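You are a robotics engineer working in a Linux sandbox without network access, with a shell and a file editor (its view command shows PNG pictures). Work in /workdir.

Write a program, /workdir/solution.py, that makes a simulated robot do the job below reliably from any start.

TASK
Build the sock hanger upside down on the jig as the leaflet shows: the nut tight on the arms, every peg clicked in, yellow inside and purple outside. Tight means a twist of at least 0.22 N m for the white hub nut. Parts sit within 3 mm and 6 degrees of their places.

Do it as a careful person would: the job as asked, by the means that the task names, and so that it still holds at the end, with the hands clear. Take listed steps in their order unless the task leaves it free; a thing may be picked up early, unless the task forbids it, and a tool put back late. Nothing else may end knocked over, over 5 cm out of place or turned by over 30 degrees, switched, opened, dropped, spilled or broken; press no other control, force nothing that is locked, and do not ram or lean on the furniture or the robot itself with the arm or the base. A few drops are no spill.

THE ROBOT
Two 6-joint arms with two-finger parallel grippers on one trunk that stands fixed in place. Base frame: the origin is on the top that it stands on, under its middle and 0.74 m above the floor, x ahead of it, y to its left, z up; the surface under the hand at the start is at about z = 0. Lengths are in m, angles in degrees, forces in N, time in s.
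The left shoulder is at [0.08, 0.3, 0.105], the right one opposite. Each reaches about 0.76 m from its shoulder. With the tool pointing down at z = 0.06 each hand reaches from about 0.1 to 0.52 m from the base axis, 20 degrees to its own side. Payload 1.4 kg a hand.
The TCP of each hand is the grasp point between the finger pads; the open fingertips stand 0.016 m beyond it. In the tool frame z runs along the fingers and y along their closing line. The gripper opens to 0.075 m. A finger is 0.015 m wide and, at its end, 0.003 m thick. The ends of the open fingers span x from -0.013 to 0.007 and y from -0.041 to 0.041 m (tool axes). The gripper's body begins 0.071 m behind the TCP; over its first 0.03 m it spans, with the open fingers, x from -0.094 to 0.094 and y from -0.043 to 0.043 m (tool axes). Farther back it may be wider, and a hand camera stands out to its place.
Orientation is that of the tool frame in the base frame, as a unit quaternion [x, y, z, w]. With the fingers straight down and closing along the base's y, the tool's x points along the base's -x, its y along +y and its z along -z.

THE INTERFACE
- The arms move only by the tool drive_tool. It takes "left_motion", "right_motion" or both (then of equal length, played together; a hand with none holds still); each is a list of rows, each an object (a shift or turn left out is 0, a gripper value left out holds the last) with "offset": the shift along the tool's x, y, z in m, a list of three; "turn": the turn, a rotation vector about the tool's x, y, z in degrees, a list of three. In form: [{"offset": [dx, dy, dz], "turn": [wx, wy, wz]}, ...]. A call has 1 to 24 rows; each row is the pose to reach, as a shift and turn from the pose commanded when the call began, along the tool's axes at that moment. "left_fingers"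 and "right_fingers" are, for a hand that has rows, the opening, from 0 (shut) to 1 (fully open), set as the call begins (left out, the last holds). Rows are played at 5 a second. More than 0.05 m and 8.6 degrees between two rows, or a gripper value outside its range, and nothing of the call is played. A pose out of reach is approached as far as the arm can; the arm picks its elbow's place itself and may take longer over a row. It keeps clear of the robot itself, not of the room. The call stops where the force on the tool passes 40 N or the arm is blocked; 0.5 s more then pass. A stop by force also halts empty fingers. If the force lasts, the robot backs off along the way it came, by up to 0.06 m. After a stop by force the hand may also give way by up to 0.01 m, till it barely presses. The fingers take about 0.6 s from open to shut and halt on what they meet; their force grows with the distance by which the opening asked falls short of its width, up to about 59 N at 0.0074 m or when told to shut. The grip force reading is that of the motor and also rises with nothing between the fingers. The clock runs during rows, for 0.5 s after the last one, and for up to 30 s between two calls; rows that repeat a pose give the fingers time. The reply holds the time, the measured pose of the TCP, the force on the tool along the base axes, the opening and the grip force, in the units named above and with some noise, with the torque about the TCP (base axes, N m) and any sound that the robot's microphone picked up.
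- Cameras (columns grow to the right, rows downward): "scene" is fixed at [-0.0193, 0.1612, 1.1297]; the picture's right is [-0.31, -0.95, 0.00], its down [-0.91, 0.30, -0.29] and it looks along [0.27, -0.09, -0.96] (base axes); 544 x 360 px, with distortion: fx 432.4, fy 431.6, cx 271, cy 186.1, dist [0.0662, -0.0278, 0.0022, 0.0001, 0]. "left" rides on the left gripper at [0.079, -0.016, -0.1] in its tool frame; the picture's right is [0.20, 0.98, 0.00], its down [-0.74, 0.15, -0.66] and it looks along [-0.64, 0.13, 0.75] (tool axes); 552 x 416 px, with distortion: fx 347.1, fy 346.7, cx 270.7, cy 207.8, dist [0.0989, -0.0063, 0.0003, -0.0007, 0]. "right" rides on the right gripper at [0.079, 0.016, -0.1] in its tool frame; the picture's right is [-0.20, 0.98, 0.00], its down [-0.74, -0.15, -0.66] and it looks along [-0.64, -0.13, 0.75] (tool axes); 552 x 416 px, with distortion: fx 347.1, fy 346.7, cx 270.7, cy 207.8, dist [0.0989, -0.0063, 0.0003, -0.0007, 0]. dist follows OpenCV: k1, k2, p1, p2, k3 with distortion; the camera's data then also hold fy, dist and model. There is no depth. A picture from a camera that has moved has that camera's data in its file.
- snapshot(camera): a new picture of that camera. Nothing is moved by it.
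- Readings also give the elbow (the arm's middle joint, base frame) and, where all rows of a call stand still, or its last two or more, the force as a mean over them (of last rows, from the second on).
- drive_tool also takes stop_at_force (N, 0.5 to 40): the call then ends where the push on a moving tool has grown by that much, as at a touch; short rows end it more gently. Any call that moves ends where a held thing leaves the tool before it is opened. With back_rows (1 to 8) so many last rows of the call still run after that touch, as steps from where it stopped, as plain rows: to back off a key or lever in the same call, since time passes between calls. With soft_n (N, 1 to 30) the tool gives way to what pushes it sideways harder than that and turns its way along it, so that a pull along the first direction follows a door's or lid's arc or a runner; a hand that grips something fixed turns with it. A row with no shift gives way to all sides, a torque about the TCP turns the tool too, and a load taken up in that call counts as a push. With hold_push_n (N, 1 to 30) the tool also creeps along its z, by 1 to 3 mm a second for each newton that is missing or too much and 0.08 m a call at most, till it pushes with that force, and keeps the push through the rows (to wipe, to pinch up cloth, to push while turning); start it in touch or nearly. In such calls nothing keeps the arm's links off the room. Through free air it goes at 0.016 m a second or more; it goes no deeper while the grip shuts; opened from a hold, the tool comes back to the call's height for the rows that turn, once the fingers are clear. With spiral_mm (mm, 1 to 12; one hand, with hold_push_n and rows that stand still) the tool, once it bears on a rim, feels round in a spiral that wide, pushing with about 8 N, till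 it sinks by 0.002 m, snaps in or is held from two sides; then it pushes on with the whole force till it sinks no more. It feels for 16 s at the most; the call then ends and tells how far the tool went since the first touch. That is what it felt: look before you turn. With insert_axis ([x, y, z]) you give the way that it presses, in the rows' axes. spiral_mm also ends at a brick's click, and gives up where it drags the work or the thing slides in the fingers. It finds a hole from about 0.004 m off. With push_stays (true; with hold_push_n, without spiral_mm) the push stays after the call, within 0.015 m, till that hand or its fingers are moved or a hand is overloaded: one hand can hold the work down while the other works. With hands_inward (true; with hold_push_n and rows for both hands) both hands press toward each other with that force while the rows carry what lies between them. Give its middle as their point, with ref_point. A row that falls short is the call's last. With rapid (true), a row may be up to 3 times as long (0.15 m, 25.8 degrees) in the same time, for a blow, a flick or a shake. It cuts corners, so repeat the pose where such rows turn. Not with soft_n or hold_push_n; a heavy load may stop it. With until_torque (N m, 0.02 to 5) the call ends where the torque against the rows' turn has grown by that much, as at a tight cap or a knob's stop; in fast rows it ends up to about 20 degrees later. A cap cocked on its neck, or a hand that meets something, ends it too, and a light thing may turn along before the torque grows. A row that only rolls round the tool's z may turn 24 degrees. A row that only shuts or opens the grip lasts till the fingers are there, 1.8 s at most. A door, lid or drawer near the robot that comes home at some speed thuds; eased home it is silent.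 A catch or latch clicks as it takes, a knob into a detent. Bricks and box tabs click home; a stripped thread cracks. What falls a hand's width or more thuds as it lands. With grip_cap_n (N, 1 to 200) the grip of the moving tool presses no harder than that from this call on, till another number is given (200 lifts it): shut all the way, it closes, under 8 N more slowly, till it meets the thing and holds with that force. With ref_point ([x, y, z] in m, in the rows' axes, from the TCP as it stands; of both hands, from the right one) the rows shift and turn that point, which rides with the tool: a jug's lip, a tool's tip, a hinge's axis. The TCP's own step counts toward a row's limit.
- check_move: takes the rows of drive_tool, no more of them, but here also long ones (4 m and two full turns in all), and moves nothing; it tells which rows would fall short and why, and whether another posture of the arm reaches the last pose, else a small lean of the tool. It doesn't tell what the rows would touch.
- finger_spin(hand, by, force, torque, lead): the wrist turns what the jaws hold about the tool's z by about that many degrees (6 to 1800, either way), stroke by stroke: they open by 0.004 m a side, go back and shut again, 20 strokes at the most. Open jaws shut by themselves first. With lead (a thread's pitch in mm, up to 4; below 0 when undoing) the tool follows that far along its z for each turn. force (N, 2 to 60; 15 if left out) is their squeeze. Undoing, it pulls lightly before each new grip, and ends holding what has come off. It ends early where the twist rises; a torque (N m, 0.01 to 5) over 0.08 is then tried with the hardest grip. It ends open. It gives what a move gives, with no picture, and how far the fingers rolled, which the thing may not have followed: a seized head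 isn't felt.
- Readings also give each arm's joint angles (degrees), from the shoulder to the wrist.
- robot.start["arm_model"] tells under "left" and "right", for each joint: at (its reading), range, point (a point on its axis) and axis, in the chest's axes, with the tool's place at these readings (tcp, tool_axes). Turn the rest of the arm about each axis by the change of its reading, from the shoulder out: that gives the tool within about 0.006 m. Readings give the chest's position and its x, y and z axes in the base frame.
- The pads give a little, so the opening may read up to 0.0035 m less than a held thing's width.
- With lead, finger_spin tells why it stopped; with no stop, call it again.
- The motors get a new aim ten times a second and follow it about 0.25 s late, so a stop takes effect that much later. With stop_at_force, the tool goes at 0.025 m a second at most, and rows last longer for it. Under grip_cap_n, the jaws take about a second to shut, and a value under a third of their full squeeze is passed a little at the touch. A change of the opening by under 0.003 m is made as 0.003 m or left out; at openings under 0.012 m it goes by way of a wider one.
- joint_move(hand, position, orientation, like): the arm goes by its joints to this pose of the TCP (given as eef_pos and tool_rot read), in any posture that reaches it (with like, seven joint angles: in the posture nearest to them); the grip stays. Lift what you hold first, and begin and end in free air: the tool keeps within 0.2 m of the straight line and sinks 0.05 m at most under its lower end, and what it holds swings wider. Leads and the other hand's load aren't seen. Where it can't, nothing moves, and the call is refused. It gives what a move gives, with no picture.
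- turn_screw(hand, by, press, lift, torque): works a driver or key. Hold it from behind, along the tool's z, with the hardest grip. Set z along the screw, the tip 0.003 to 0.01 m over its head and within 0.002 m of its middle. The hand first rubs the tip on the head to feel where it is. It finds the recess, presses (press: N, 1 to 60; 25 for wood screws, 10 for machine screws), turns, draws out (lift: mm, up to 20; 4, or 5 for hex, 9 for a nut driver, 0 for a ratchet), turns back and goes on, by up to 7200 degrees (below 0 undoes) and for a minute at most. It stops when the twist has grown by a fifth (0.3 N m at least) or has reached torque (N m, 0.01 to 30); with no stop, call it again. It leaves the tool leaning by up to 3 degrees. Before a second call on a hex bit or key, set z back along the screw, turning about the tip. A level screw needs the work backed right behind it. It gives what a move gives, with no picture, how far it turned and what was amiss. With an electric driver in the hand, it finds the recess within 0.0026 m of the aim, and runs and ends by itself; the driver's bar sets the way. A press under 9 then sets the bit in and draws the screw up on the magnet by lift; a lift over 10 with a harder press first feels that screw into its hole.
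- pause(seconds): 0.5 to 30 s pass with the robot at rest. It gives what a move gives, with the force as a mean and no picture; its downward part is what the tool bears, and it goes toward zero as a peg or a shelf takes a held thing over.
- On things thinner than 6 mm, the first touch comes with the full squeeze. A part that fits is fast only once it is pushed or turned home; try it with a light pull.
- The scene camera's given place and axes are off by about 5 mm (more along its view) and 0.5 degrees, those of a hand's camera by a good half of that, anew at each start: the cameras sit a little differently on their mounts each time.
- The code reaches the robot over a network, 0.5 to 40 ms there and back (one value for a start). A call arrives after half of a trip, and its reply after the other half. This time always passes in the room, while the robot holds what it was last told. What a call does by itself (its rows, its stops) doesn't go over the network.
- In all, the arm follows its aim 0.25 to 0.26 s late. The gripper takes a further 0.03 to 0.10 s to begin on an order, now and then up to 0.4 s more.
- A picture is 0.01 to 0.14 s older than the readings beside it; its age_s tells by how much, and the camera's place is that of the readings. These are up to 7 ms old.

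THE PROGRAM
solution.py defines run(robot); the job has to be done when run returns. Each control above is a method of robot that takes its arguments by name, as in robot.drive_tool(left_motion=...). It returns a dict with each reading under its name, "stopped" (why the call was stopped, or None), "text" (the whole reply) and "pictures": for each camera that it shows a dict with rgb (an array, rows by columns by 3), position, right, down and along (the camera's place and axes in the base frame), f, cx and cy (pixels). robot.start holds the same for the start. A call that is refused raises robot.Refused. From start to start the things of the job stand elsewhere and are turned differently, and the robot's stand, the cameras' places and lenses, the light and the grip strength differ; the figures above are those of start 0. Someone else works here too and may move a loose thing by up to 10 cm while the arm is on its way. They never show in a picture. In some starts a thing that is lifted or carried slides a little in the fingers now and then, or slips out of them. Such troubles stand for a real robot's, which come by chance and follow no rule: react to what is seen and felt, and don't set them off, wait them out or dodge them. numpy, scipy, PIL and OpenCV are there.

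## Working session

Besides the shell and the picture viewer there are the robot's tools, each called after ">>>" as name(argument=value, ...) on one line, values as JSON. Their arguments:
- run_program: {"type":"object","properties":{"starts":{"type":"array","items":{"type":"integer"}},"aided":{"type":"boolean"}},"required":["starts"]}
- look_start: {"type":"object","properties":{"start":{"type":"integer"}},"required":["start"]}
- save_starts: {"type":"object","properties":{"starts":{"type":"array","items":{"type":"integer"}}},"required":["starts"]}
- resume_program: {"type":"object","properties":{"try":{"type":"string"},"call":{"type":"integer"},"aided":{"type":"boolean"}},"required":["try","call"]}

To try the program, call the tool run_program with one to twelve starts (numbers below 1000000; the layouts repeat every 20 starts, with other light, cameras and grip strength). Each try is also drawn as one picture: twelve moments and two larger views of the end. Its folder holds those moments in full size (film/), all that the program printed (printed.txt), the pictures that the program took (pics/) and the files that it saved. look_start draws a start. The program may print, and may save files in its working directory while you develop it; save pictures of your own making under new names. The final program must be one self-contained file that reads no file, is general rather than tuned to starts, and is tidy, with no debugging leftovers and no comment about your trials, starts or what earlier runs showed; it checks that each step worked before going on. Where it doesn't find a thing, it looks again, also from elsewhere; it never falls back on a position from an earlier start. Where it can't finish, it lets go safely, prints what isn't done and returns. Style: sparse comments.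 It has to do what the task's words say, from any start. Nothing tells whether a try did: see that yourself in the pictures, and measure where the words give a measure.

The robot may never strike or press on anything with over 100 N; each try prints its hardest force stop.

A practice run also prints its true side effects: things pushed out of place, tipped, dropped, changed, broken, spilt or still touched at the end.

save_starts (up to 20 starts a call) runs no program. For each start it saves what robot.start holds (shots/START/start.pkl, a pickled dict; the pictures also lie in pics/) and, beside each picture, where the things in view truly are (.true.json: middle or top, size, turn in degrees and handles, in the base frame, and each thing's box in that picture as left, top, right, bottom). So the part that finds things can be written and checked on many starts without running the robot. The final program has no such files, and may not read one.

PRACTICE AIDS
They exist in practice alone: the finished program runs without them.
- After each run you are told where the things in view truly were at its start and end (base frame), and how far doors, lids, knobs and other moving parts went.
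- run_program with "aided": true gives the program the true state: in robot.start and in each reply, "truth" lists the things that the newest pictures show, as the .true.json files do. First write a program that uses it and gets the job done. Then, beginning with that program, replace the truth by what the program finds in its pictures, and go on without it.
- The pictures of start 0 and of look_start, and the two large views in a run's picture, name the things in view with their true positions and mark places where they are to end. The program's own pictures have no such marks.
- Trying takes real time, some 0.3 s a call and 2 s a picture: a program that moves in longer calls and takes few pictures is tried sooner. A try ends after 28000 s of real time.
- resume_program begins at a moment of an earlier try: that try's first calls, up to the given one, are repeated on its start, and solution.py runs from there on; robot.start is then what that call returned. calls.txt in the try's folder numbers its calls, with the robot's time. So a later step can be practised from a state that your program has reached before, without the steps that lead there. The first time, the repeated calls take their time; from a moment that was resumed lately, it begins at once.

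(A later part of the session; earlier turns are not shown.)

```bash
cd /workdir; cat src/task.py
```

```text
# ----------------------------------------------------------------- the job

GRIP_PLAY = spread(0.6, 0.3, 0.6, 0.5, 2, 0.5)
SEAT_PLAY = {HUB: spread(0.4, 0.4, 0.1, 0.2, 0.2, 1), ARM: spread(0.4, 0.4, 0.1, 0.4, 0.2, 1.5),
             NUT: spread(0.3, 0.3, 3, 1, 1, 1), PEG: spread(0.3, 0.3, 0.2, 1, 1, 3)}
RELEASE_PLAY = spread(0.7, 0.7, 1.2, 0.4, 1.5, 2)
SWING, TWIST = spread(0.1, 0.1, 0, 0, 0, 1.2), spread(0, 0, 0, 0, 0, 2.5)
ENTERED = {HUB: 0.004, ARM: 0.0028, NUT: 0.007, PEG: 0.0025}
MOUTH = 0.003, 0.0086  # how high a peg stands that is in its hole but not clicked in
TAPS = [0 * UP] * 2 + [0.002 * direction(yaw) for yaw in (0, 180, 60, 240, 120, 300)]
DRAG_FORCE, CLICK_FORCES = 3, np.arange(3, 34, 1.5).reshape(-1, 3)
NUT_START, PITCH, NUT_GAPE = 0.027, 0.002, 0.046
TIGHT = 0.5  # N m as read, which includes up to 0.15 of joint friction
FULL_GRIP, LIGHT_GRIP = 200, 14
STRAIGHT, HUB_PLAY, TWISTED = 0.6, 1.5, 3.0


class Builder:
    def __init__(self, robot):
        self.world = World(Belief())
        self.hands = left, right = [Hand(robot, self.world, side) for side in SIDE]
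        left.other, right.other = right, left
        self.lookout = Lookout(self.world, self.hands)
        self.look, self.sight = self.lookout.look, self.lookout.sight
        self.tight = False

    def approach(self, part, hand, grasp):
        """Bring the open fingers up to a part, and return the pose at which they are to shut."""
        planned = part.pose

        def tool(back):
            if part.known and not differ(part.pose, planned, 0.008, 6):
                T = part.pose @ grasp.entry @ pose(None, (0, 0, -back))
                if Room(hand, [part]).pose_clearance(T, grasp.opening) > -0.002:
                    return T
            raise Stale(f"the {part} lies otherwise than thought")

        if not (part.parent or self.sight(part, [hand])):
            self.world.lose(part)
        hand.travel(tool(STANDOFF), grasp.opening)
        try:
            self.look(hand)
            hand.settle(tool(0.018), 0.0015)
            self.look(hand)
            return tool(0)
        except Setback:
            hand.back_off()
            raise

    def pick(self, part, hand, grasp):
        goal, rise = self.approach(part, hand, grasp), self.world.sunk(part) + HOVER
        width = grasp.opening
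        try:
            hand.slide(goal, 0.005)
            hand.settle(goal, 0.002)
            if gap(hand.pose, goal)[0] > 0.005:
                raise Setback(f"the fingers did not get round the {part}")
            with contextlib.suppress(Setback):
                hand.set_fingers(grasp.width + 0.004)
            before = hand.pose
            width = hand.set_fingers(0.0, rows=4, grip_cap_n=FULL_GRIP)
            note("gripped", part, width, grasp.width, gap(hand.pose, goal))  # DEV
            if not -0.004 < width - grasp.width < 0.002:
                raise Setback(f"the grip on the {part} failed")
        except Setback:
            hand.set_fingers(grasp.opening)
            part.unsettle(4)
            hand.back_off()
            if width < 0.002:
                self.world.lose(part)
            raise
        self.world.former_places.append(part.centre)
        part.hand_to(hand)
        slip = part.local @ grasp.tool
        slip = pose(rotation(rotvec(slip[:3, :3]) * (0, 1, 0)), slip[:3, 3] * (1, 0, 1))
        part.local = slip @ inv(grasp.tool)
        dragged = np.r_[(inv(before) @ hand.pose)[:3, 3], 0, 0, 0]
        part.loosen(GRIP_PLAY + np.outer(dragged, dragged) / 2, hand.pose)
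        if grasp.entry is not grasp.tool:
            part.put(hand.pose @ inv(grasp.tool), SLIP + 4 * GRIP_PLAY, hand.pose, hand)
        hand.load = part
        part.held_in = hand.picture() if part.kind is PEG and grasp.entry is grasp.tool else None
        hand.slide(shifted(hand.pose, UP * rise), 0.005)
        # A peg's outline is easily mistaken among the others, so it is measured over its seat.
        if not part.held_in:
            self.look(hand)
        elif (view := hand.picture()).repeats(part.held_in, part):
            part.held_in = view

    def drag(self, part, hand, start, end):
        """Press on a part with the shut fingertips and draw it along the table."""
        planned = part.pose
        hand.travel(shifted(start, 0.02 * UP), 0.0)
        self.look(hand)
        if not part.known or gap(part.pose, planned)[0] > 0.008:
            raise Stale(f"the {part} lies otherwise than thought")
        moved = apply(part.pose @ inv(planned), start[:3, 3]) - start[:3, 3]
        start, end = shifted(start, moved), shifted(end, moved)
        hand.settle(shifted(start, 0.008 * UP), 0.0015)
        shares = np.r_[[0] * 5, np.arange(0, 1, 0.005 / gap(start, end)[0]), [1] * 5]
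        forces = DRAG_FORCE * np.interp(range(len(shares)), np.r_[0, 4, -4, -1] % len(shares),
                                        (0, 1, 1, 0))
        try:
            hand.push([between(start, end, share) for share in shares],
                      apply(hand.pose, TIP), forces)
        finally:
            part.lay(shifted(part.pose, (hand.pose - start)[:3, 3] * (1, 1, 0)), 10, 15)
            self.world.lose(part)
            hand.slide(shifted(hand.pose, 0.02 * UP))
        self.look(hand)

    def hover(self, part, hand, seat):
        """Hold the part over its seat, high enough for the camera to see how it is held."""
        room = Room(hand)
        tools = [shifted(seat.pose, UP * (seat.depth + HOVER * k)) @ inv(part.local)
                 for k in range(1, 7)]
        hand.travel(min(tools, key=lambda T: (
            self.world.obscured(hand, T) + 3 * T[2, 3] + (room.pose_clearance(T) < 0.002))))
        self.watch(hand, seat)

    def insert(self, part, hand, seat):
        """Lower the part into its seat; where it lands on the rim, try again close by."""
        def tool(height):
            if differ(part.local, grip, 0.015, 15):
                raise Stale(f"the {part} has slid in the fingers")
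            return shifted(seat.pose, aside + height * UP) @ inv(part.local)

        def miss():
            return part.pose[:3, 3] - seat.pose[:3, 3]

        grip, clicks, presses, last = part.local, seat.clicks, [5, 6, 7], np.inf
        hand.sounds = ""
        for tap, aside in enumerate(TAPS @ about(UP, heading(hand.pose[:3, 0])).T):
            hand.slide(tool(seat.depth + 0.005), 0.005)
            if tap % 3 == 2:
                part.held_in = None
            self.watch(hand, seat)
            hand.settle(tool(seat.depth + 0.004), 0.0006 if seat.depth else 0.002)
            for aim in np.arange(miss()[2] - 0.015, -0.015, -0.015).clip(0):
                hand.slide(tool(aim), 0.003)
                if miss()[2] > aim + 0.005:
                    break
            if not seat.depth:
                return True
            hand.push(tool(max(miss()[2] - 0.005, 0)), part.pose[:3, 3],
                      [2.5] * (len(SHAKE) - 2) + [1, 1], shake=True)
            self.watch(hand, seat)
            note("down", aside * 1000, miss() * 1000)  # DEV
            height = miss()[2]
            on_rim = height > seat.depth or abs(height - last) < 0.0004
            if clicks and MOUTH[0] < height < MOUTH[1] and math.hypot(*miss()[:2]) < 0.004:
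                self.click(hand, shifted(tool(0), (miss() - aside) * (1, 1, 0)), presses.pop(0))
                on_rim = True
            if "snap" in hand.sounds if clicks else height < ENTERED[part.kind]:
                return True
            if part.kind is PEG and on_rim and 0.001 < abs(seat.depth - miss()[2]) < 0.009:
                self.world.touch(part, seat.holder, seat.depth - miss()[2])
            if not presses or height < -0.003:
                break
            last = miss()[2]
            hand.slide(shifted(hand.pose, UP * max(seat.depth + 0.004 - last, 0.003)), 0.005)
        return False

    def watch(self, hand, seat):
        """Look at a seat, bearing in mind that a mounted arm swings at a touch."""
        if seat.holder.kind is ARM:
            seat.holder.loosen(SWING)
        return self.look(hand)

    def click(self, hand, T, stages):
        """Press the held peg ever harder until it snaps in."""
        peg = hand.load
        with contextlib.suppress(Setback):
            for forces in CLICK_FORCES[:stages]:
                hand.push(T, peg.pose[:3, 3], forces)
                if "snap" in hand.sounds or hand.thrust() > 30:
                    break
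            top = forces[-1]
            hand.push(T, peg.pose[:3, 3], [top + 1, *np.linspace(top + 2, 1, 7), 1])
        if hand.thrust() > 7:
            hand.relax()
        note("click", forces[-1], hand.sounds.count("snap"))  # DEV

    def set_down(self, part, hand, seat):
        grip = part.local
        self.hover(part, hand, seat)
        if differ(part.local, grip, 0.004, 4):
            raise Stale(f"the {part} has slid in the fingers")
        try:
            if not self.insert(part, hand, seat):
                raise Setback(f"the {part} does not go in")
        except Setback:
            if hand.load:
                part.loosen(SLIP / 4, hand.pose)
                rise = seat.depth + HOVER + seat.pose[2, 3] - part.pose[2, 3]
                hand.slide(shifted(hand.pose, UP * max(rise, 0.005)), 0.005)
            seat.holder.unsettle(1.0)
            hand.doubt(0.03)
            raise
        hand.load = part.held_in = None
        part.hand_to(seat.holder)
        if seat.depth:
            part.loosen(RELEASE_PLAY)
        else:
            part.lay(seat.pose, 4, 5)
        if part.kind is PEG and seat.depth:
            self.seat(part, seat)
        opening = hand.posture.opening + LET_GO
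        if not seat.steady:
            self.topple(part, hand)
        hand.set_fingers(opening)
        hand.back_off()
        view = self.watch(hand, seat)
        if seat.depth and part.kind is not PEG:
            self.confirm(part, seat, view)

    def topple(self, part, hand):
        """Ease the grip on a part that stands on an edge, and draw it over towards the hand."""
        hand.push(hand.pose, hand.pose[:3, 3], [1, 2, 2.5])
        self.world.lose(part)
        hand.set_fingers(hand.posture.opening + LET_GO / 2)
        hand.slide(shifted(hand.pose, -0.025 * hand.pose[:3, 2] * (1, 1, 0)), 0.002)

    def seat(self, part, seat):
        part.put(seat.pose, SEAT_PLAY[part.kind], parent=seat.holder)
        part.seat = seat if seat.final else None

    def confirm(self, part, seat, view=None):
        """Count a part as mounted once it is seen to sit in its seat."""
        if not (view and part.seen_in is view or part.known and self.sight(part)):
            self.world.lose(part)
            raise Setback(f"the {part} is not in its place")
        shift, turn = gap(part.pose, seat.pose)[0], angle(part.pose[:3, 0], seat.pose[:3, 0])
        note("seated", part, (part.pose - seat.pose)[:3, 3] * 1000, turn)  # DEV
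        if shift > ENTERED[part.kind] + 0.001 or turn > (2.5 if part.kind is ARM else 6):
            raise Setback(f"the {part} sits askew")
        self.seat(part, seat)

    def install(self, part, seats, shunned, failures):
        """Bring a part to one of the seats, putting it down on the way as often as needed."""
        move = None
        for _ in range(14):
            self.lookout.search([part], 8)
            if not part.known:
                raise Setback(f"the {part} was not found")
            planner, last = Planner(self.hands, part, shunned), move
            stops = last.stops if last else []
            weary = planner.held and not last and failures in (2, 4, 6)
            move = (weary and planner.rest_at(planner.rests()) or planner.roll_over()
                    or planner.best(seats, stops) or planner.held and planner.unload(stops))
            if not move:
                self.make_reachable(part, planner, failures)
                continue
            note("move", part, move)  # DEV
            if planner.held and last and last.seat.final and not move.seat.final:
                shunned.append((last.hand, last.grasp))
            try:
                if planner.held:
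                    self.set_down(part, move.hand, move.seat)
                else:
                    self.pick(part, move.hand, move.grasp)
            except Stale:
                note("stale", sys.exc_info()[1])  # DEV
                continue
            except Setback:
                shunned.append((move.hand, move.grasp))
                raise
            if part.seat:
                return
        raise Setback(f"the {part} does not stay as it is put")

    def make_reachable(self, part, planner, failures):
        """Drag a part that can't be gripped; before it comes to that, see how it really lies."""
        drag = (failures > 1 and not part.parent and part.dragged < 14
                and planner.drag(0.05 * (failures < 4)))
        note("drag", drag and ((drag.end - drag.start)[:3, 3], gap(drag.start, drag.end)[1], drag.cost))  # DEV
        if drag:
            part.dragged += 1
            with contextlib.suppress(Stale):
                self.drag(part, drag.hand, drag.start, drag.end)
            return
        part.clearest = 0.0
        if not (planner.held or self.sight(part)):
            self.world.lose(part)
        raise Setback(f"the {part} can't be reached")

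    def fill(self, parts, places):
        """Fill each place, a list of equally good seats, with one of the parts."""
        world = self.world
        shunned, failures = {part: [] for part in parts}, dict.fromkeys(parts, 0)
        while free := [part for part in parts if not part.seat]:
            empty = [place for place in places if not any(
                part.seat and gap(part.pose, place[0].pose)[0] < 0.01 for part in parts)]
            part, ready = free[0], [hand.load for hand in self.hands if hand.load]
            try:
                if not ready:
                    self.lookout.search(free, 3 if any(part.known for part in free) else 12)
                    rank = {part: failures[part] // 2 - (world.support(part.centre) > 0.05)
                            for part in free if part.known}
                    ready = [part for part in rank if rank[part] == min(rank.values())]
                if not ready:
                    raise Setback(f"the {part} was not found")
                part, seats = next_pair(self.hands, ready, empty)
                self.install(part, seats, shunned[part], failures[part])
            except Setback:
                note("setback", sys.exc_info()[1])  # DEV
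                failures[part] += 1
                if failures[part] > 8:
                    raise

    def recheck(self, parts):
        """Look at the mounted parts once more; those that have left their seats count as loose."""
        for part in parts:
            seat, part.seat = part.seat, None
            part.loosen(RELEASE_PLAY)
            with contextlib.suppress(Setback):
                self.confirm(part, seat)
        return all(part.seat for part in parts)

    def nut_height(self):
        return (inv(self.world.hub.pose) @ self.world.nut.pose)[2, 3]

    def about_stud(self, T, deg):
        """The pose T after it has been screwed down with the nut by so many degrees."""
        hub = self.world.hub.pose
        return shifted(spun(T, hub[:3, 2], -deg, hub[:3, 3]), -UP * PITCH * deg / 360)

    def swing(self, hand, start, first, last, push=0.0, **options):
        turns = np.linspace(first, last, int(abs(last - first) / 7) + 2)[1:]
        hand.push([self.about_stud(start, deg) for deg in turns], self.world.nut.centre,
                  [push] * len(turns), **options)

    def stroke_plan(self):
        """The hand, its grip on the nut and the sweep of the longest turning stroke."""
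        world, options = self.world, []
        turns = np.arange(0, 720, 10)
        drop = self.nut_height() - ARM_HEIGHT / 1000
        for hand, lean in itertools.product(self.hands, range(-40, 41, 10)):
            room = Room(hand, [world.nut, world.hub])
            grasp = next(pinches((0, 0, 0), direction(90), -UP, [lean], 34.4, floor=8))
            grips = [flat(0, 0, 0, -deg) @ grasp.tool for deg in turns[:36]]
            fine = [all(hand.solve(U)[1] > 4 for U in (T, T @ flat(0, 0, -STANDOFF, 0)))
                    and room.pose_clearance(shifted(T, -drop * UP), NUT_GAPE) > 0.002
                    for T in world.nut.pose @ grips] * 2
            for k, grip in enumerate(grips):
                sweep = min(10 * (fine[k:] + [False]).index(False) - 10, 165)
                options.append((sweep - 1.5 * abs(lean), hand, grip, sweep))
        _, hand, grip, sweep = max(options, key=lambda option: (option[3] > 20, option[0]))
        if sweep <= 20:
            raise Setback("the nut can't be reached for turning")
        return hand, grip, sweep

    def stroke(self, hand, start, sweep, firm):
        """Turn the nut until it resists; a firm stroke goes in small steps, up to full torque."""
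        hand.set_fingers(0.0, rows=4, grip_cap_n=FULL_GRIP if firm else LIGHT_GRIP)
        if not firm:
            with contextlib.suppress(Setback):
                self.swing(hand, start, 0, sweep, 1.0, until_torque=0.12)
                return False
            return True
        deg, torques, tight = 0, np.zeros(1), False
        while deg < sweep and not tight:
            deg += np.interp(torques[-1], (0.2, TIGHT), (3, 1))
            hand.push(self.about_stud(start, deg), self.world.nut.centre, [1, 1])
            torques = np.append(torques, hand.reply[f"{hand.side}_moment"][2])
            # A weak grip slips round the nut a little short of the full torque.
            tight = sum(torques >= TIGHT) >= 3 or sum(torques >= 0.8 * TIGHT) >= 12
        note("torques", torques)  # DEV
        hand.push(self.about_stud(start, deg - torques[-1] * 6), self.world.nut.centre, [1, 1])
        return tight

    def screw(self):
        """Run the nut down onto the arms and tighten it."""
        nut, firm = self.world.nut, False
        hand, grip, sweep = self.stroke_plan()
        hand.travel(nut.pose @ grip @ flat(0, 0, -STANDOFF, 0), NUT_GAPE)
        self.look(hand)
        for _ in range(8 + 3200 // sweep):
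            start = nut.pose @ grip
            hand.slide(start, 0.005)
            hand.settle(start, 0.001)
            try:
                resisted = self.stroke(hand, start, sweep, firm)
            finally:
                hand.set_fingers(NUT_GAPE)
            self.swing(hand, start, wrap(heading(start[:3, 1]) - heading(hand.pose[:3, 1])), 0)
            hand.resync()
            nut.loosen(spread(0.1, 0.1, 1.5, 0.3, 0.3, 0))
            self.look(hand)
            note("stroke", sweep, firm, resisted, self.nut_height())  # DEV
            if firm and resisted:
                break
            firm = resisted
        else:
            raise Setback("the nut does not come tight")
        hand.back_off()
        note("tight", self.nut_height())  # DEV
        if self.nut_height() > ARM_HEIGHT / 1000 + 0.002:
            raise Setback("the nut binds above the arms")
        self.tight = True

    def skew(self, part):
        """How many degrees a part is turned in its seat; an arm is judged by its outer hole."""
        turn = inv(part.seat.local) @ part.local if part.kind is ARM else pose(part.local[:3, :3])
        return wrap(heading(apply(turn, (PEG_HOLES["purple"] / 1000, 0, 0))), 60)

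    def strays(self):
        """How far (mm) each outer hole lies off its line, by the hub and by the jig."""
        own = np.radians([self.skew(arm) for arm in self.world.arms]) * PEG_HOLES["purple"]
        shared = math.radians(self.skew(self.world.hub)) * (PIN_RADIUS + PEG_HOLES["purple"])
        return np.array([own, own + shared])

    def gauge(self, arm):
        self.world.hub.loosen(SEAT_PLAY[HUB] / 10)
        arm.loosen(SWING)
        self.sight(arm)
        note("swung", self.skew(arm), self.skew(self.world.hub))  # DEV
        return self.skew(arm)

    @contextlib.contextmanager
    def holding(self, peg):
        """Hold a mounted peg lightly for a while; gives the hand and its pose."""
        move = Planner(self.hands, peg).plan([Seat(peg, np.eye(4), 0.0, True)])
        if move is None:
            raise Setback(f"a {peg} can't be reached")
        hand, grasp = move.hand, move.grasp
        aim = self.approach(peg, hand, grasp)
        try:
            hand.slide(aim, 0.005)
            hand.settle(aim, 0.001)
            hand.set_fingers(0.0, rows=4, grip_cap_n=LIGHT_GRIP)
            yield hand, aim
        finally:
            self.world.hub.loosen(SEAT_PLAY[HUB])
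            peg.loosen(TWIST)
            hand.set_fingers(grasp.opening)
            hand.back_off()

    def steer(self, peg, hub_skew, arm_skew):
        """Take an outer peg and swing it until the hub and its arm stand at these angles."""
        hub, arm = self.world.hub, peg.parent
        with self.holding(peg) as (hand, aim):
            goal = spun(aim, UP, arm_skew - self.skew(arm), arm.pose[:3, 3])
            goal = spun(goal, UP, hub_skew - self.skew(hub), hub.pose[:3, 3])
            way = arm.pose[:3, 1] * np.sign(arm.pose[:3, 1] @ (goal - aim)[:3, 3])
            for _ in range(8):
                left = way @ (goal - hand.pose)[:3, 3]
                if left < 0.0002:
                    break
                aim = pose(goal[:3, :3], aim[:3, 3] + way * np.clip(left, 0.001, 0.0025))
                hand.trace([aim])
            hand.slide(hand.pose)

    def untwist(self, peg):
        """Measure a peg that may stand twisted in its hole, and turn it into line with its arm."""
        for _ in range(3):
            doubt = math.degrees(math.sqrt(self.world.belief.relative(peg, peg.parent)[1][5, 5]))
            if abs(self.skew(peg)) + 1.5 * doubt < TWISTED:
                break
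            peg.loosen(TWIST / 4)
            self.sight(peg)
            note("twist", peg, doubt, self.skew(peg))  # DEV
            if abs(self.skew(peg)) < TWISTED:
                break
            with contextlib.suppress(Setback), self.holding(peg) as (hand, aim):
                hand.slide(spun(aim, UP, -self.skew(peg), peg.pose[:3, 3]))
                self.seat(peg, peg.seat)
            self.gauge(peg.parent)

    def straighten(self, pegs):
        """Swing the pegs' arms into line with the hub, aiming past it by what they spring back."""
        lead = 0.4
        for peg, attempt in itertools.product(pegs, range(3)):
            skew = self.skew(peg.parent)
            if abs(skew) > STRAIGHT + 0.15 * attempt:
                way = -np.sign(skew)  # the hub turns to the end of its play before the arm gives
                play = max(HUB_PLAY, way * self.skew(self.world.hub))
                with contextlib.suppress(Setback):
                    self.steer(peg, way * play, way * lead)
                    lead = np.clip(lead - 0.6 * way * self.gauge(peg.parent), 0, 1.5)

    def square(self, pegs):
        """Turn the whole star into line with the jig."""
        for peg in pegs[:3]:
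            own, total = self.strays()
            if abs(total.min() + total.max()) < 1.2:
                break
            best = -math.degrees((own.min() + own.max()) / 2 / (PIN_RADIUS + PEG_HOLES["purple"]))
            with contextlib.suppress(Setback):
                self.steer(peg, best, self.skew(peg.parent))
            self.gauge(peg.parent)

    def inspect(self):
        """Gauge all arms, and tell whether every peg is still in its hole."""
        world = self.world
        for peg in world.pegs:
            peg.seen_in = None
        for arm in world.arms:
            self.gauge(arm)
        for peg in world.pegs:
            if not (peg.seen_in or self.sight(peg)):
                views = (self.lookout.look_at(peg.centre, 0.02, peg) for _ in range(3))
                covers = [view and world.cover(view, peg) for view in views]
                note("covers", peg, covers)  # DEV
                if sum(cover is not None and cover < 0.25 for cover in covers) > 1:
                    world.lose(peg)
        return all(peg.seat for peg in world.pegs)

    def align(self):
        """Bring arms and pegs into line; False if a peg turns out to be missing."""
        outer = [peg for peg in self.world.pegs if peg.colour == "purple"]
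        for limit in (1.6, 2.0, 2.3, 2.6):
            if not self.inspect():
                return False
            for peg in self.world.pegs:
                self.untwist(peg)
            note("strays", self.strays().ravel())  # DEV
            if abs(self.strays()).max() < limit:
                return True
            self.straighten(outer)
            self.square(sorted(outer, key=lambda peg: abs(self.skew(peg.parent))))
        return self.inspect()

    def mount(self, parts, places):
        for _ in range(3):
            self.fill(parts, places)
            if self.recheck(parts):
                return
        self.fill(parts, places)

    def build(self):
        world = self.world
        self.lookout.survey()
        self.lookout.calibrate()
        # Tightening turns the hub to the end of its play, so it is set down halfway there.
        self.fill([world.hub], [[Seat(world.jig, flat(0, 0, JIG_TOP / 1000, yaw - 0.7), 0.058, True)
                                 for yaw in (0, 180)]])
        self.mount(world.arms, [
            [Seat(world.hub, flat(*direction(yaw) * PIN_RADIUS / 1000, yaw), 0.009, True)]
            for yaw in range(0, 360, 60)])
        self.fill([world.nut], [[Seat(world.hub, flat(0, 0, NUT_START, yaw), 0.014, True)
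                                 for yaw in range(0, 360, 15)]])
        note("mark")  # DEV
        for attempt in itertools.count(1):
            try:
                if not self.tight:
                    self.screw()
                break
            except Setback:
                note("setback", sys.exc_info()[1])  # DEV
                if attempt > 2:
                    raise
        for part in (world.hub, *world.arms):
            part.loosen(SEAT_PLAY[part.kind])
        for _ in range(3):
            for colour, x in PEG_HOLES.items():
                self.fill([peg for peg in world.pegs if peg.colour == colour], [
                    [Seat(arm, flat(x / 1000, 0, ARM_HEIGHT / 1000, yaw), STEM / 1000, True)
                     for yaw in (0, 180)] for arm in world.arms])
            note("mark")  # DEV
            if self.align():
                break

    def withdraw(self):
        """Put down whatever is held and take the hands away."""
        for hand in self.hands * 3:
            with contextlib.suppress(Setback):
                if hand.load and (move := Planner(self.hands, hand.load).unload()):
                    self.set_down(hand.load, hand, move.seat)
                hand.park()

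    def undone(self):
        faults = [f"{part} not mounted" for part in self.world.parts if not part.seat]
        if self.tight:
            faults += ["arm out of line"] * sum(abs(self.strays()).max(0) > 3)
            faults += [f"{peg} twisted" for peg in self.world.pegs
                       if peg.seat and abs(self.skew(peg)) > 6]
        else:
            faults.append("nut not tight")
        return [f"{faults.count(fault)} x {fault}" for fault in dict.fromkeys(faults)]


def run(robot):
    builder = Builder(robot)
    DEV["builder"] = builder  # DEV
    try:
        builder.build()
    except (Setback, ValueError) as trouble:
        print(f"Stopped: {trouble}.")
    finally:
        builder.withdraw()
    if undone := builder.undone():
        print(f"Not done: {', '.join(undone)}.")
    else:
        print(f"The sock hanger is built, true to {abs(builder.strays()).max():.1f} mm.")
```

```bash
cd /workdir; cat src/motion.py; cat src/kin.py
```

```text
# ------------------------------------------------------------------ motion

STAND = Shape([lathe([(58, 0), (58, 50), (45, 130)], n=10), box(-120, 30, -30, 30, 0, 700),
               *(lathe([(42, 0), (42, 75)], 60, y, 10) for y in (-300, 300)),
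               *(box(20, 90, y - 100, y + 100, 0, 3) for y in (-300, 300))], step=3)
WALL = Shape([box(0, 900, -1500, 1500, 0, 1500)], step=500)
LEVERS = np.radians([0.5, 0.45, 0.4, 0.28, 0.2, 0.14])
PARKED = np.array([-50.0, -15.0, 100.0, 70.0, 90.0, 0.0])
FRICTION_LAG = np.array([0.15, 0.15, 0.22, 0.16, 0.16, 0.22])
SHAKE = np.outer(np.linspace(0.6, 0, 10) * (-1) ** np.arange(10), (1, 1, -1, 1, -1, 1))
STANDOFF, WIDE_OPEN = 0.03, 0.075
COMPLIANCE = np.array([0.74, 0.77, 0.74, 6.2, 7.0, 6.0])  # degrees per N m


def span(turns):
    """About how far the hand goes when the joints turn by so much."""
    return np.linalg.norm(turns * LEVERS, axis=-1)


@functools.lru_cache(maxsize=None)
def hand_shape(side, opening_mm):
    y = -16 * SIDE[side]
    fingers = [(solid + (0, opening_mm / 2, 0)) * (1, s, 1)
               for solid in FINGER_SOLIDS for s in (1, -1)]
    return Shape([*fingers, box(-99, 8, -47, 47, -103, -59), box(62, 99, y - 19, y + 19, -123, -84),
                  lathe([(35, -205), (35, -103)], x=-44, n=8),
                  box(-10, 62, y - 14, y + 14, -126, -97)], step=1.0)


class Room:
    """All that one arm has to keep clear of, as it is known just now."""

    def __init__(self, hand, skip=()):
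        self.hand, world, other = hand, hand.world, hand.other
        items = [(thing.kind.shape, thing.pose, 0.005 * (thing is world.leaflet))
                 for thing in world.present() if thing not in (*skip, hand.load)]
        parked, self.other_links = other.links(PARKED)
        items += [(STAND, np.eye(4), 0.0), (other.shape(), parked, 0.04)]
        if world.leaflet.known:
            items.append((WALL, world.wall(), 0.0))
        self.items = [(shape, inv(T), apply(T, shape.probes), extra) for shape, T, extra in items]
        self.centres = np.array([apply(T, shape.centre) for shape, T, _ in items])
        self.radii = np.array([shape.radius + extra for shape, _, extra in items])

    def clearance(self, shape, T, cap=0.02):
        back, probes = inv(T), apply(T, shape.probes)
        least = min(cap, probes[:, 2].min())
        bounds = shape.distance(apply(back, self.centres)) - self.radii
        for k in np.flatnonzero(bounds < cap):
            obstacle, into, points, extra = self.items[k]
            least = min(least, obstacle.clearance(apply(into, probes), cap + extra) - extra,
                        shape.clearance(apply(back, points), cap + extra) - extra)
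        return least

    def sift(self, tools, opening):
        """A quick, rough test of many tool poses: False where the hand has no room."""
        fine = self.hand.solve(tools)[1] > 4
        pts = apply_each(tools[fine], self.hand.shape(opening).probes[::9])
        hit = pts[..., 2] < 0
        for (obstacle, into, _, _), centre, radius in zip(self.items, self.centres, self.radii):
            if (np.linalg.norm(tools[fine, :3, 3] - centre, axis=1) < radius + 0.22).any():
                local = apply(into, pts)
                near = ((local > obstacle.low - 0.003) & (local < obstacle.high + 0.003)).all(-1)
                hit[near] |= obstacle.distance(local[near]) < 0.003
        fine[fine] = ~hit.any(1)
        return fine

    def own_clearance(self, tool, links):
        """How far the hand, opened wide, stays from its own upper arm."""
        own = apply(inv(tool), links[:4, None]) - self.hand.shape(WIDE_OPEN).probes
        return (np.linalg.norm(own, axis=2).min(1) - LINK_RADII[:4]).min()

    def can_press(self, T, point, force):
        """Whether the robot takes a command that lies far enough beyond T to press so hard."""
        q = self.hand.solve(T)[0]
        q = q + self.hand.strain(q, point, -force * UP)
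        return ((q > JOINT_LOW) & (q < JOINT_HIGH)).all() and (
            self.own_clearance(*self.hand.links(q)) > -0.008)

    def link_clearance(self, links, tool):
        shape = self.hand.shape(WIDE_OPEN)
        apart = np.linalg.norm(links[:, None] - self.other_links, axis=2) - LINK_RADII
        near = shape.distance(apply(inv(tool), self.other_links))
        moving, radii = links[2:], LINK_RADII[2:]
        least = min((apart.min(1) - LINK_RADII).min() - 0.02, (near - LINK_RADII).min() - 0.02,
                    self.own_clearance(tool, links) - 0.008, (moving[:, 2] - radii).min())
        bounds = np.linalg.norm(moving[:, None] - self.centres, axis=2) - self.radii
        for k in np.flatnonzero(bounds.min(0) < 0.07):
            obstacle, into, _, extra = self.items[k]
            least = min(least, (obstacle.distance(apply(into, moving)) - radii).min() - extra)
        return least

    def pose_clearance(self, T, opening=None, loaded=True):
        q, room = self.hand.solve(T)
        return self.arm_clearance(q, opening, loaded, T) if room > 1 else -1.0

    def arm_clearance(self, q, opening=None, loaded=True, T=None):
        shape, load = self.hand.shape(opening), self.hand.load
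        tool, links = self.hand.links(q)
        tool = tool if T is None else T
        least = self.clearance(shape, tool)
        if load and loaded:
            least = min(least, self.clearance(load.kind.shape, tool @ load.local))
        return least if least < -0.005 else min(least, self.link_clearance(links, tool))

    def route(self, start, goal):
        """Waypoints in joint space; the way may be as tight as its ends only near to them."""
        ends = np.array([start, goal])
        tight = np.array([self.arm_clearance(q) for q in ends]) - 0.001

        def passable(a, b, margin=0.012):
            count = math.ceil(span(b - a) / 0.012) + 1
            order = np.argsort(np.arange(1, count + 1) * 0.618034 % 1) + 0.5
            return all(self.arm_clearance(q)
                       >= min(margin, (tight + 0.2 * (span(q - ends) - 0.03).clip(0)).min())
                       for q in a + np.outer(order / count, b - a))

        if passable(start, goal):
            return [goal]
        return self._hop(ends, passable) or self._burrow(ends, passable)

    def _hop(self, ends, passable):
        """The shortest way through a roadmap whose edges are checked as they are needed."""
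        nodes = np.array([*ends, *(q for end in ends for q in self._detours(end, 42)
                                   if passable(q, q))])
        lengths, checked = span(nodes[:, None] - nodes) + 0.05, set()
        for _ in range(600):
            cost, before = dijkstra(lengths, indices=1, return_predecessors=True)
            if np.isinf(cost[0]):
                break
            path = [0]
            while path[-1] != 1:
                path.append(before[path[-1]])
            for a, b in zip(path, path[1:]):
                if (a, b) not in checked and not passable(nodes[a], nodes[b]):
                    lengths[a, b] = lengths[b, a] = 0
                    break
                checked.add((a, b))
            else:
                return list(nodes[path[1:]])
        return None

    def _burrow(self, ends, passable):
        """A way through narrows, from random trees of short steps that grow until they meet."""
        trees = [[[end]] for end in ends]
        aims = [q for end in ends for q in self._detours(end, 900)]
        for aim in self.hand.world.rng.permutation(aims):
            reached = []
            for tree in trees:
                path = tree[span([branch[-1] for branch in tree] - aim).argmin()]
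                for q in np.linspace(path[-1], aim, int(span(aim - path[-1]) / 0.02) + 2)[1:]:
                    if not passable(path[-1], q, 0.006):
                        break
                    tree.append(path := [*path, q])
                else:
                    reached.append(path)
            if len(reached) == 2:
                return reached[0][1:] + reached[1][-2::-1]
        raise Setback("no clear way")

    def _detours(self, q, count):
        hand, rng = self.hand, self.hand.world.rng
        tool = hand.links(q)[0]
        out = direction(-SIDE[hand.side] * q[0])
        poses = [shifted(tool, d * way) for d in (0.02, 0.05, 0.1) for way in (UP, -tool[:3, 2])]
        poses += [shifted(tool, (0.04 + yaw % 60 / 700) * direction(yaw) + z * UP)
                  for yaw in range(0, 360, 30) for z in (0.01, 0.1)]
        for k in range(count):
            size = rng.uniform(0.2, 1) * (k < 30 or k % 2)
            T = spun(tool, np.cross(out, UP), size * rng.uniform(-10, 45), tool[:3, 3])
            T = spun(T, UP, rng.normal(0, 40) * (k > 30), tool[:3, 3])
            poses.append(shifted(T, size * 0.17 * UP + rng.normal(0, 0.04, 3) * (1, 1, size)))
        joints, room = hand.solve(np.array(poses))
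        tucked = [(q[0], *arm, 90, roll) for arm in ((-10, 100, 65), (5, 80, 60), (0, 75, 40))
                  for roll in (q[5], 0)]
        return [*np.array(tucked), *joints[room > 2]][:count]


class Hand(Linkage):
    """Drives one arm to true poses."""

    def __init__(self, robot, world, side):
        super().__init__(world.belief, side)
        self.robot, self.world = robot, world
        self.reply, self.sounds = robot.start, ""
        self.read(robot.start)
        self.command = self.posture.joints

    def shape(self, opening=None):
        opening = self.posture.opening if opening is None else opening
        return hand_shape(self.side, math.ceil(opening * 500) * 2)

    def solve(self, T):
        return inverse(self.side, inv(self.base) @ T, self.bias)

    def joints_for(self, T):
        q, room = self.solve(T)
        if room < 0:
            raise Setback("out of reach")
        return q + self.bias - self.bias_at(q)

    def call(self, control, **arguments):
        try:
            self.reply = getattr(self.robot, control)(**arguments)
        except self.robot.Refused as refusal:
            raise Setback(str(refusal)) from refusal
        self.read(self.reply)
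        self.sounds += str(self.reply.get("heard", ""))
        return self.reply

    def play(self, path, opening=None, **options):
        """Play joint positions as rows."""
        if opening is not None:
            options[f"{self.side}_fingers"] = float(np.clip(opening / WIDE_OPEN, 0, 1))
        for first in range(0, len(path), 24):
            back = inv(forward(self.side, self.command))
            moves = [back @ forward(self.side, q) for q in path[first:first + 24]]
            options[f"{self.side}_motion"] = [
                {"offset": move[:3, 3].tolist(), "turn": np.degrees(rotvec(move[:3, :3])).tolist()}
                for move in moves]
            reply = self.call("drive_tool", **options)
            self.command = path[first:first + 24][-1]
            short = next((key for key in reply if "reach" in key), None)
            trouble = reply["stopped"] or short
            note("play", self, trouble)  # DEV
            if short:
                self.relax()
            elif trouble:
                self.command = self.posture.joints
            if self.load and self.posture.opening < 0.002:
                trouble = f"the {self.load} slipped out"
                self.world.lose(self.load)
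                self.load = None
            if trouble:
                raise Setback(trouble)

    def rows(self, start, goal):
        for count in itertools.count(1):
            path = np.linspace(start, goal, count + 1)
            poses = [forward(self.side, q) for q in path]
            if not any(differ(A, B, 0.035, 7.5) for A, B in zip(poses, poses[1:])):
                return list(path[1:])

    def resync(self):
        """Command the pose outright; rows are relative, so their small errors add up."""
        T = forward(self.side, self.command)
        with contextlib.suppress(Setback):
            self.call("joint_move", hand=self.side, position=T[:3, 3].tolist(),
                      orientation=Rotation.from_matrix(T[:3, :3]).as_quat().tolist(),
                      like=list(self.reply[f"{self.side}_joint angles"]))

    def relax(self):
        """Command the pose that the hand has, until it no longer presses on anything."""
        for _ in range(5):
            self.command = self.posture.joints
            self.resync()
            self.call("pause", seconds=0.5)
            note("relax", self.thrust())  # DEV
            if self.thrust() < 3:
                break

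    def thrust(self):
        force = self.reply.get(f"{self.side}_mean force", self.reply[f"{self.side}_ft_force"])
        return np.linalg.norm(force)

    def travel(self, goal, opening=None):
        """Go to a pose or to joint angles by a way that touches nothing."""
        if goal is not PARKED:
            self.other.park()
        goal = self.joints_for(goal) if np.ndim(goal) == 2 else np.array(goal, float)
        if opening is not None and abs(opening - self.posture.opening) > 0.002:
            self.free_fingers(opening)
        path = [self.command]
        for q in Room(self).route(self.posture.joints, goal):
            path += [*self.rows(path[-1], q), q]
        self.play(path[1:])
        self.resync()

    def free_fingers(self, opening):
        """Set the opening, after drawing back as far as it takes to have room for that."""
        room, widths = Room(self), np.linspace(self.posture.opening, opening, 3)[1:]
        for rise in (0.0, 0.03, 0.06, 0.1):
            for T in (self.pose @ flat(0, 0, -rise, 0), shifted(self.pose, rise * UP)):
                if all(room.pose_clearance(T, width) > 0.005 for width in widths):
                    if rise:
                        self.travel(T)
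                    return self.set_fingers(opening, 1)
        self.park()
        return self.set_fingers(opening, 1)

    def park(self):
        if abs(self.posture.joints - PARKED).max() > 3:
            self.travel(PARKED)

    def slide(self, T, pace=0.01, opening=None, **options):
        """Go straight to a nearby pose, leading each joint by the lag that friction causes."""
        distance, turn = gap(self.pose, T)
        count = math.ceil(max(distance / pace, turn / 5, 0.1))
        self.trace([between(self.pose, T, (k + 1) / count) for k in range(count)],
                   opening, **options)

    def back_off(self):
        for distance in (STANDOFF, STANDOFF / 2):
            with contextlib.suppress(Setback):
                return self.slide(self.pose @ pose(None, (0, 0, -distance)), 0.006)
        return None

    def trace(self, poses, opening=None, **options):
        last, path = self.posture.joints, [self.command]
        lead = np.clip((self.command - last) / FRICTION_LAG, -1, 1)
        for q in map(self.joints_for, poses):
            lead, last = np.clip(lead + (q - last) / 0.05, -1, 1), q
            path += self.rows(path[-1], q + lead * FRICTION_LAG)
        self.play(path[1:] + path[-1:], opening, **options)

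    def strain(self, q, point, force):
        """How far the command has to lie beyond q for the soft joints to push at a point."""
        _, points, axes = chain(self.side, q + self.bias)
        J = twists(apply(self.base, points) - point, axes @ self.base[:3, :3].T)
        return COMPLIANCE * np.degrees(J[:3].T @ force)

    def push(self, poses, point, forces, shake=False, **options):
        """Go through the poses, or stay at one, pressing straight down with each force in turn."""
        path, point = [self.command], apply(inv(self.pose), point)
        for k, T in enumerate(np.broadcast_to(poses, (len(forces), 4, 4))):
            q = self.joints_for(T) + shake * SHAKE[min(k, len(SHAKE) - 1)]
            path += self.rows(path[-1], q + self.strain(q, apply(T, point), -forces[k] * UP))
        self.play(path[1:], **options)

    def settle(self, T, tolerance=0.0006):
        """Shake the joints about a pose, ever less, so that friction leaves them in the middle."""
        for attempt in range(4):
            q = self.joints_for(T)
            if attempt:
                self.command = q + np.clip((self.posture.joints - q) / 2, -0.3, 0.3)
            self.play(self.rows(self.command, q) + list(q + SHAKE * (1 + attempt / 5)))
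            note("settle", (T - self.pose)[:3, 3] * 1000)  # DEV
            miss = np.linalg.norm((T - self.pose)[:3, 3] * (1, 1, 0.15))
            if miss < tolerance:
                break
            if miss > 0.005:
                raise Setback("something is in the hand's way")

    def sees(self, T, pts):
        """Which points the camera would have in view, past the hand and its load, from T."""
        pts, eye = apply(inv(T), pts), self.camera.local[:3, 3]
        x, y, z = apply(inv(self.camera.local), pts).T
        shown = (abs(x) < 0.7 * z) & (abs(y) < 0.53 * z)
        for thing in filter(None, (*self.parts, self.load)):
            back = inv(thing.local)
            shown &= ~thing.kind.shape.blocks(apply(back, eye), apply(back, pts))
        return shown

    def set_fingers(self, opening, rows=2, **options):
        self.play([self.command] * rows, opening, **options)
        return self.posture.opening

    def picture(self):
        return View(self.robot.snapshot(camera=self.side)["pictures"][self.side], self)
"""Builds the sock hanger upside down on its jig: hub, arms, nut, yellow pegs, purple pegs.

Edge models of all things are fitted to the hand cameras' pictures. One filter learns from these
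fits both where the things are and how far each arm's true pose lies off its readings.
"""
import contextlib
import functools
import itertools
import math
from collections import namedtuple

import cv2
import numpy as np
from scipy.optimize import linear_sum_assignment
from scipy.sparse.csgraph import dijkstra
from scipy.spatial.transform import Rotation

UP = np.array([0.0, 0.0, 1.0])
SIDE = {"left": 1.0, "right": -1.0}


# ---------------------------------------------------------------- geometry

def unit(v):
    v = np.asarray(v, float)
    return v / (np.linalg.norm(v) + 1e-12)


def wrap(deg, period=360.0):
    return (deg + period / 2) % period - period / 2


def rotation(vec):
    return cv2.Rodrigues(np.asarray(vec, float))[0]


def rotvec(R):
    return Rotation.from_matrix(R).as_rotvec()


def about(axis, deg):
    return rotation(unit(axis) * math.radians(deg))


def pose(R=None, p=(0, 0, 0)):
    T = np.eye(4)
    if R is not None:
        T[:3, :3] = R
    T[:3, 3] = p
    return T


def flat(x, y, z, yaw):
    return pose(about(UP, yaw), (x, y, z))


def inv(T):
    return pose(T[:3, :3].T, -T[:3, :3].T @ T[:3, 3])


def apply(T, pts):
    return np.asarray(pts, float) @ T[:3, :3].T + T[:3, 3]


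def apply_each(poses, pts):
    return pts @ poses[:, :3, :3].swapaxes(1, 2) + poses[:, None, :3, 3]


def shifted(T, d):
    return pose(T[:3, :3], T[:3, 3] + d)


def nudged(T, twist):
    return T @ pose(rotation(twist[3:]), twist[:3])


def spun(T, axis, deg, centre):
    return pose(about(axis, deg), centre) @ shifted(T, -np.asarray(centre))


def adjoint(T):
    A = np.zeros((6, 6))
    A[:3, :3] = A[3:, 3:] = T[:3, :3]
    A[:3, 3:] = np.cross(T[:3, 3], T[:3, :3].T).T
    return A


def heading(v):
    return math.degrees(math.atan2(v[1], v[0]))


def direction(deg):
    return np.array([math.cos(math.radians(deg)), math.sin(math.radians(deg)), 0.0])


def angle(a, b):
    return math.degrees(math.acos(np.clip(unit(a) @ unit(b), -1, 1)))


def gap(A, B):
    """Distance (m) and angle (degrees) between two poses."""
    cos = (np.trace(A[:3, :3].T @ B[:3, :3]) - 1) / 2
    return np.linalg.norm(A[:3, 3] - B[:3, 3]), math.degrees(math.acos(np.clip(cos, -1, 1)))


def differ(A, B, distance, degrees):
    return bool((np.array(gap(A, B)) > (distance, degrees)).any())


def between(A, B, s):
    turn = rotvec(A[:3, :3].T @ B[:3, :3])
    return pose(A[:3, :3] @ rotation(turn * s), A[:3, 3] * (1 - s) + B[:3, 3] * s)


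def frame(z, x_hint, p):
    z = unit(z)
    y = unit(np.cross(z, x_hint))
    return pose(np.column_stack([np.cross(y, z), y, z]), p)


def downward(p, yaw, lean=0.0):
    """Tool pose with the camera facing along yaw and the fingers leaning that way."""
    R = about(UP, yaw) @ about((0, 1, 0), 180.0 - lean)
    return pose(R, p)


# -------------------------------------------------------------- kinematics

JOINT_LOW = np.array([-148.0, -88.0, 2.0, -88.0, 2.0, -118.0])
JOINT_HIGH = np.array([173.0, 118.0, 175.0, 88.0, 178.0, 118.0])
JOINT_ZERO = np.array([0.0, 0.0, 90.0, 90.0, 90.0, 0.0])
JOINT_POINTS = np.array([[0.06, 0.3, 0.064], [0.08, 0.3, 0.105], [0.08, 0.3, 0.369],
                         [0.325, 0.3, 0.429], [0.325, 0.3, 0.355], [0.325, 0.3, 0.355]])
JOINT_AXES = np.array([[0, 0, -1], [0, 1, 0], [0, 1, 0], [0, 1, 0], [1, 0, 0], [0, 0, 1]], float)
TCP_AT_ZERO = np.array([0.281, 0.3, 0.1887])
WRIST_IN_TOOL = np.array([-0.044, 0.0, -0.1663])
LINK_RADII = np.array([49, 42, 42, 42, 44, 55, 45, 38, 38, 46, 48]) / 1000


def chain(side, q):
    """Tool pose, and a point on and the direction of every joint axis."""
    s = SIDE[side]
    R, t = np.eye(3), np.zeros(3)
    points, axes = np.empty((6, 3)), np.empty((6, 3))
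    for k, turn in enumerate(np.radians(q - JOINT_ZERO)):
        point, axis = JOINT_POINTS[k] * (1, s, 1), JOINT_AXES[k] * (s, 1, s)
        points[k], axes[k] = R @ point + t, R @ axis
        R = R @ rotation(axis * turn)
        t = points[k] - R @ point
    return pose(R * (-1, 1, -1), R @ (TCP_AT_ZERO * (1, s, 1)) + t), points, axes


def forward(side, q):
    return chain(side, q)[0]


def inverse(side, T, bias=0.0):
    """Elbow-up joint angles for tool poses, and the degrees left to the nearest limit."""
    s = SIDE[side]
    wrist = T[..., :3, :3] @ WRIST_IN_TOOL + T[..., :3, 3] - (0.06, 0.3 * s, 0.105)
    azimuth = np.arctan2(wrist[..., 1], wrist[..., 0])
    cos, sin = np.cos(azimuth)[..., None], np.sin(azimuth)[..., None]
    R = T[..., :3, :3] * (-1, 1, -1)
    ahead, aside = cos * R[..., 0, :] + sin * R[..., 1, :], cos * R[..., 1, :] - sin * R[..., 0, :]
    pitch = np.arctan2(ahead[..., 2], R[..., 2, 2])
    sway = np.arcsin(np.clip(-aside[..., 2], -1, 1))
    roll = np.arctan2(aside[..., 0], aside[..., 1])
    r = np.hypot(wrist[..., 0], wrist[..., 1]) - 0.02 + 0.074 * np.sin(pitch)
    h = wrist[..., 2] + 0.074 * np.cos(pitch)
    upper, fore, crook = 0.264, math.hypot(0.245, 0.06), math.atan2(0.06, 0.245)
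    stretch = (r * r + h * h - upper ** 2 - fore ** 2) / (2 * upper * fore)
    bend = np.arccos(np.clip(stretch, -1, 1))
    shoulder = np.arctan2(r, h) - np.arctan2(fore * np.sin(bend), upper + fore * np.cos(bend))
    elbow = bend + crook
    nod = (pitch - shoulder - elbow) % (2 * math.pi) - math.pi
    q = np.degrees(np.stack([-s * azimuth, shoulder, elbow, nod, s * sway, s * roll], -1))
    q += np.subtract((0, 0, 0, 0, 90, 0), bias)
    room = np.minimum(q - JOINT_LOW, JOINT_HIGH - q).min(-1)
    return q, np.minimum(room, 500 * (1 - stretch))


def twists(points, axes):
    """Base-frame twists, as columns, of turns by one degree about the given axes."""
    return np.vstack([np.cross(points, axes).T, np.transpose(axes)]) * math.radians(1)


def gravity_torques(side, q):
    tool, points, axes = chain(side, q)
    centres = np.array([(points[1] + points[2]) / 2, (points[2] + points[3]) / 2, points[4],
                        apply(tool, (-0.035, 0, -0.1))])
    borne = (np.arange(6)[:, None] <= (1, 2, 3, 5)) * np.array([1.3, 1.0, 0.6, 0.8]) * 9.8
    levers = borne @ centres - borne.sum(1, keepdims=True) * points
    return (np.cross(levers, -UP) * axes).sum(1)
```

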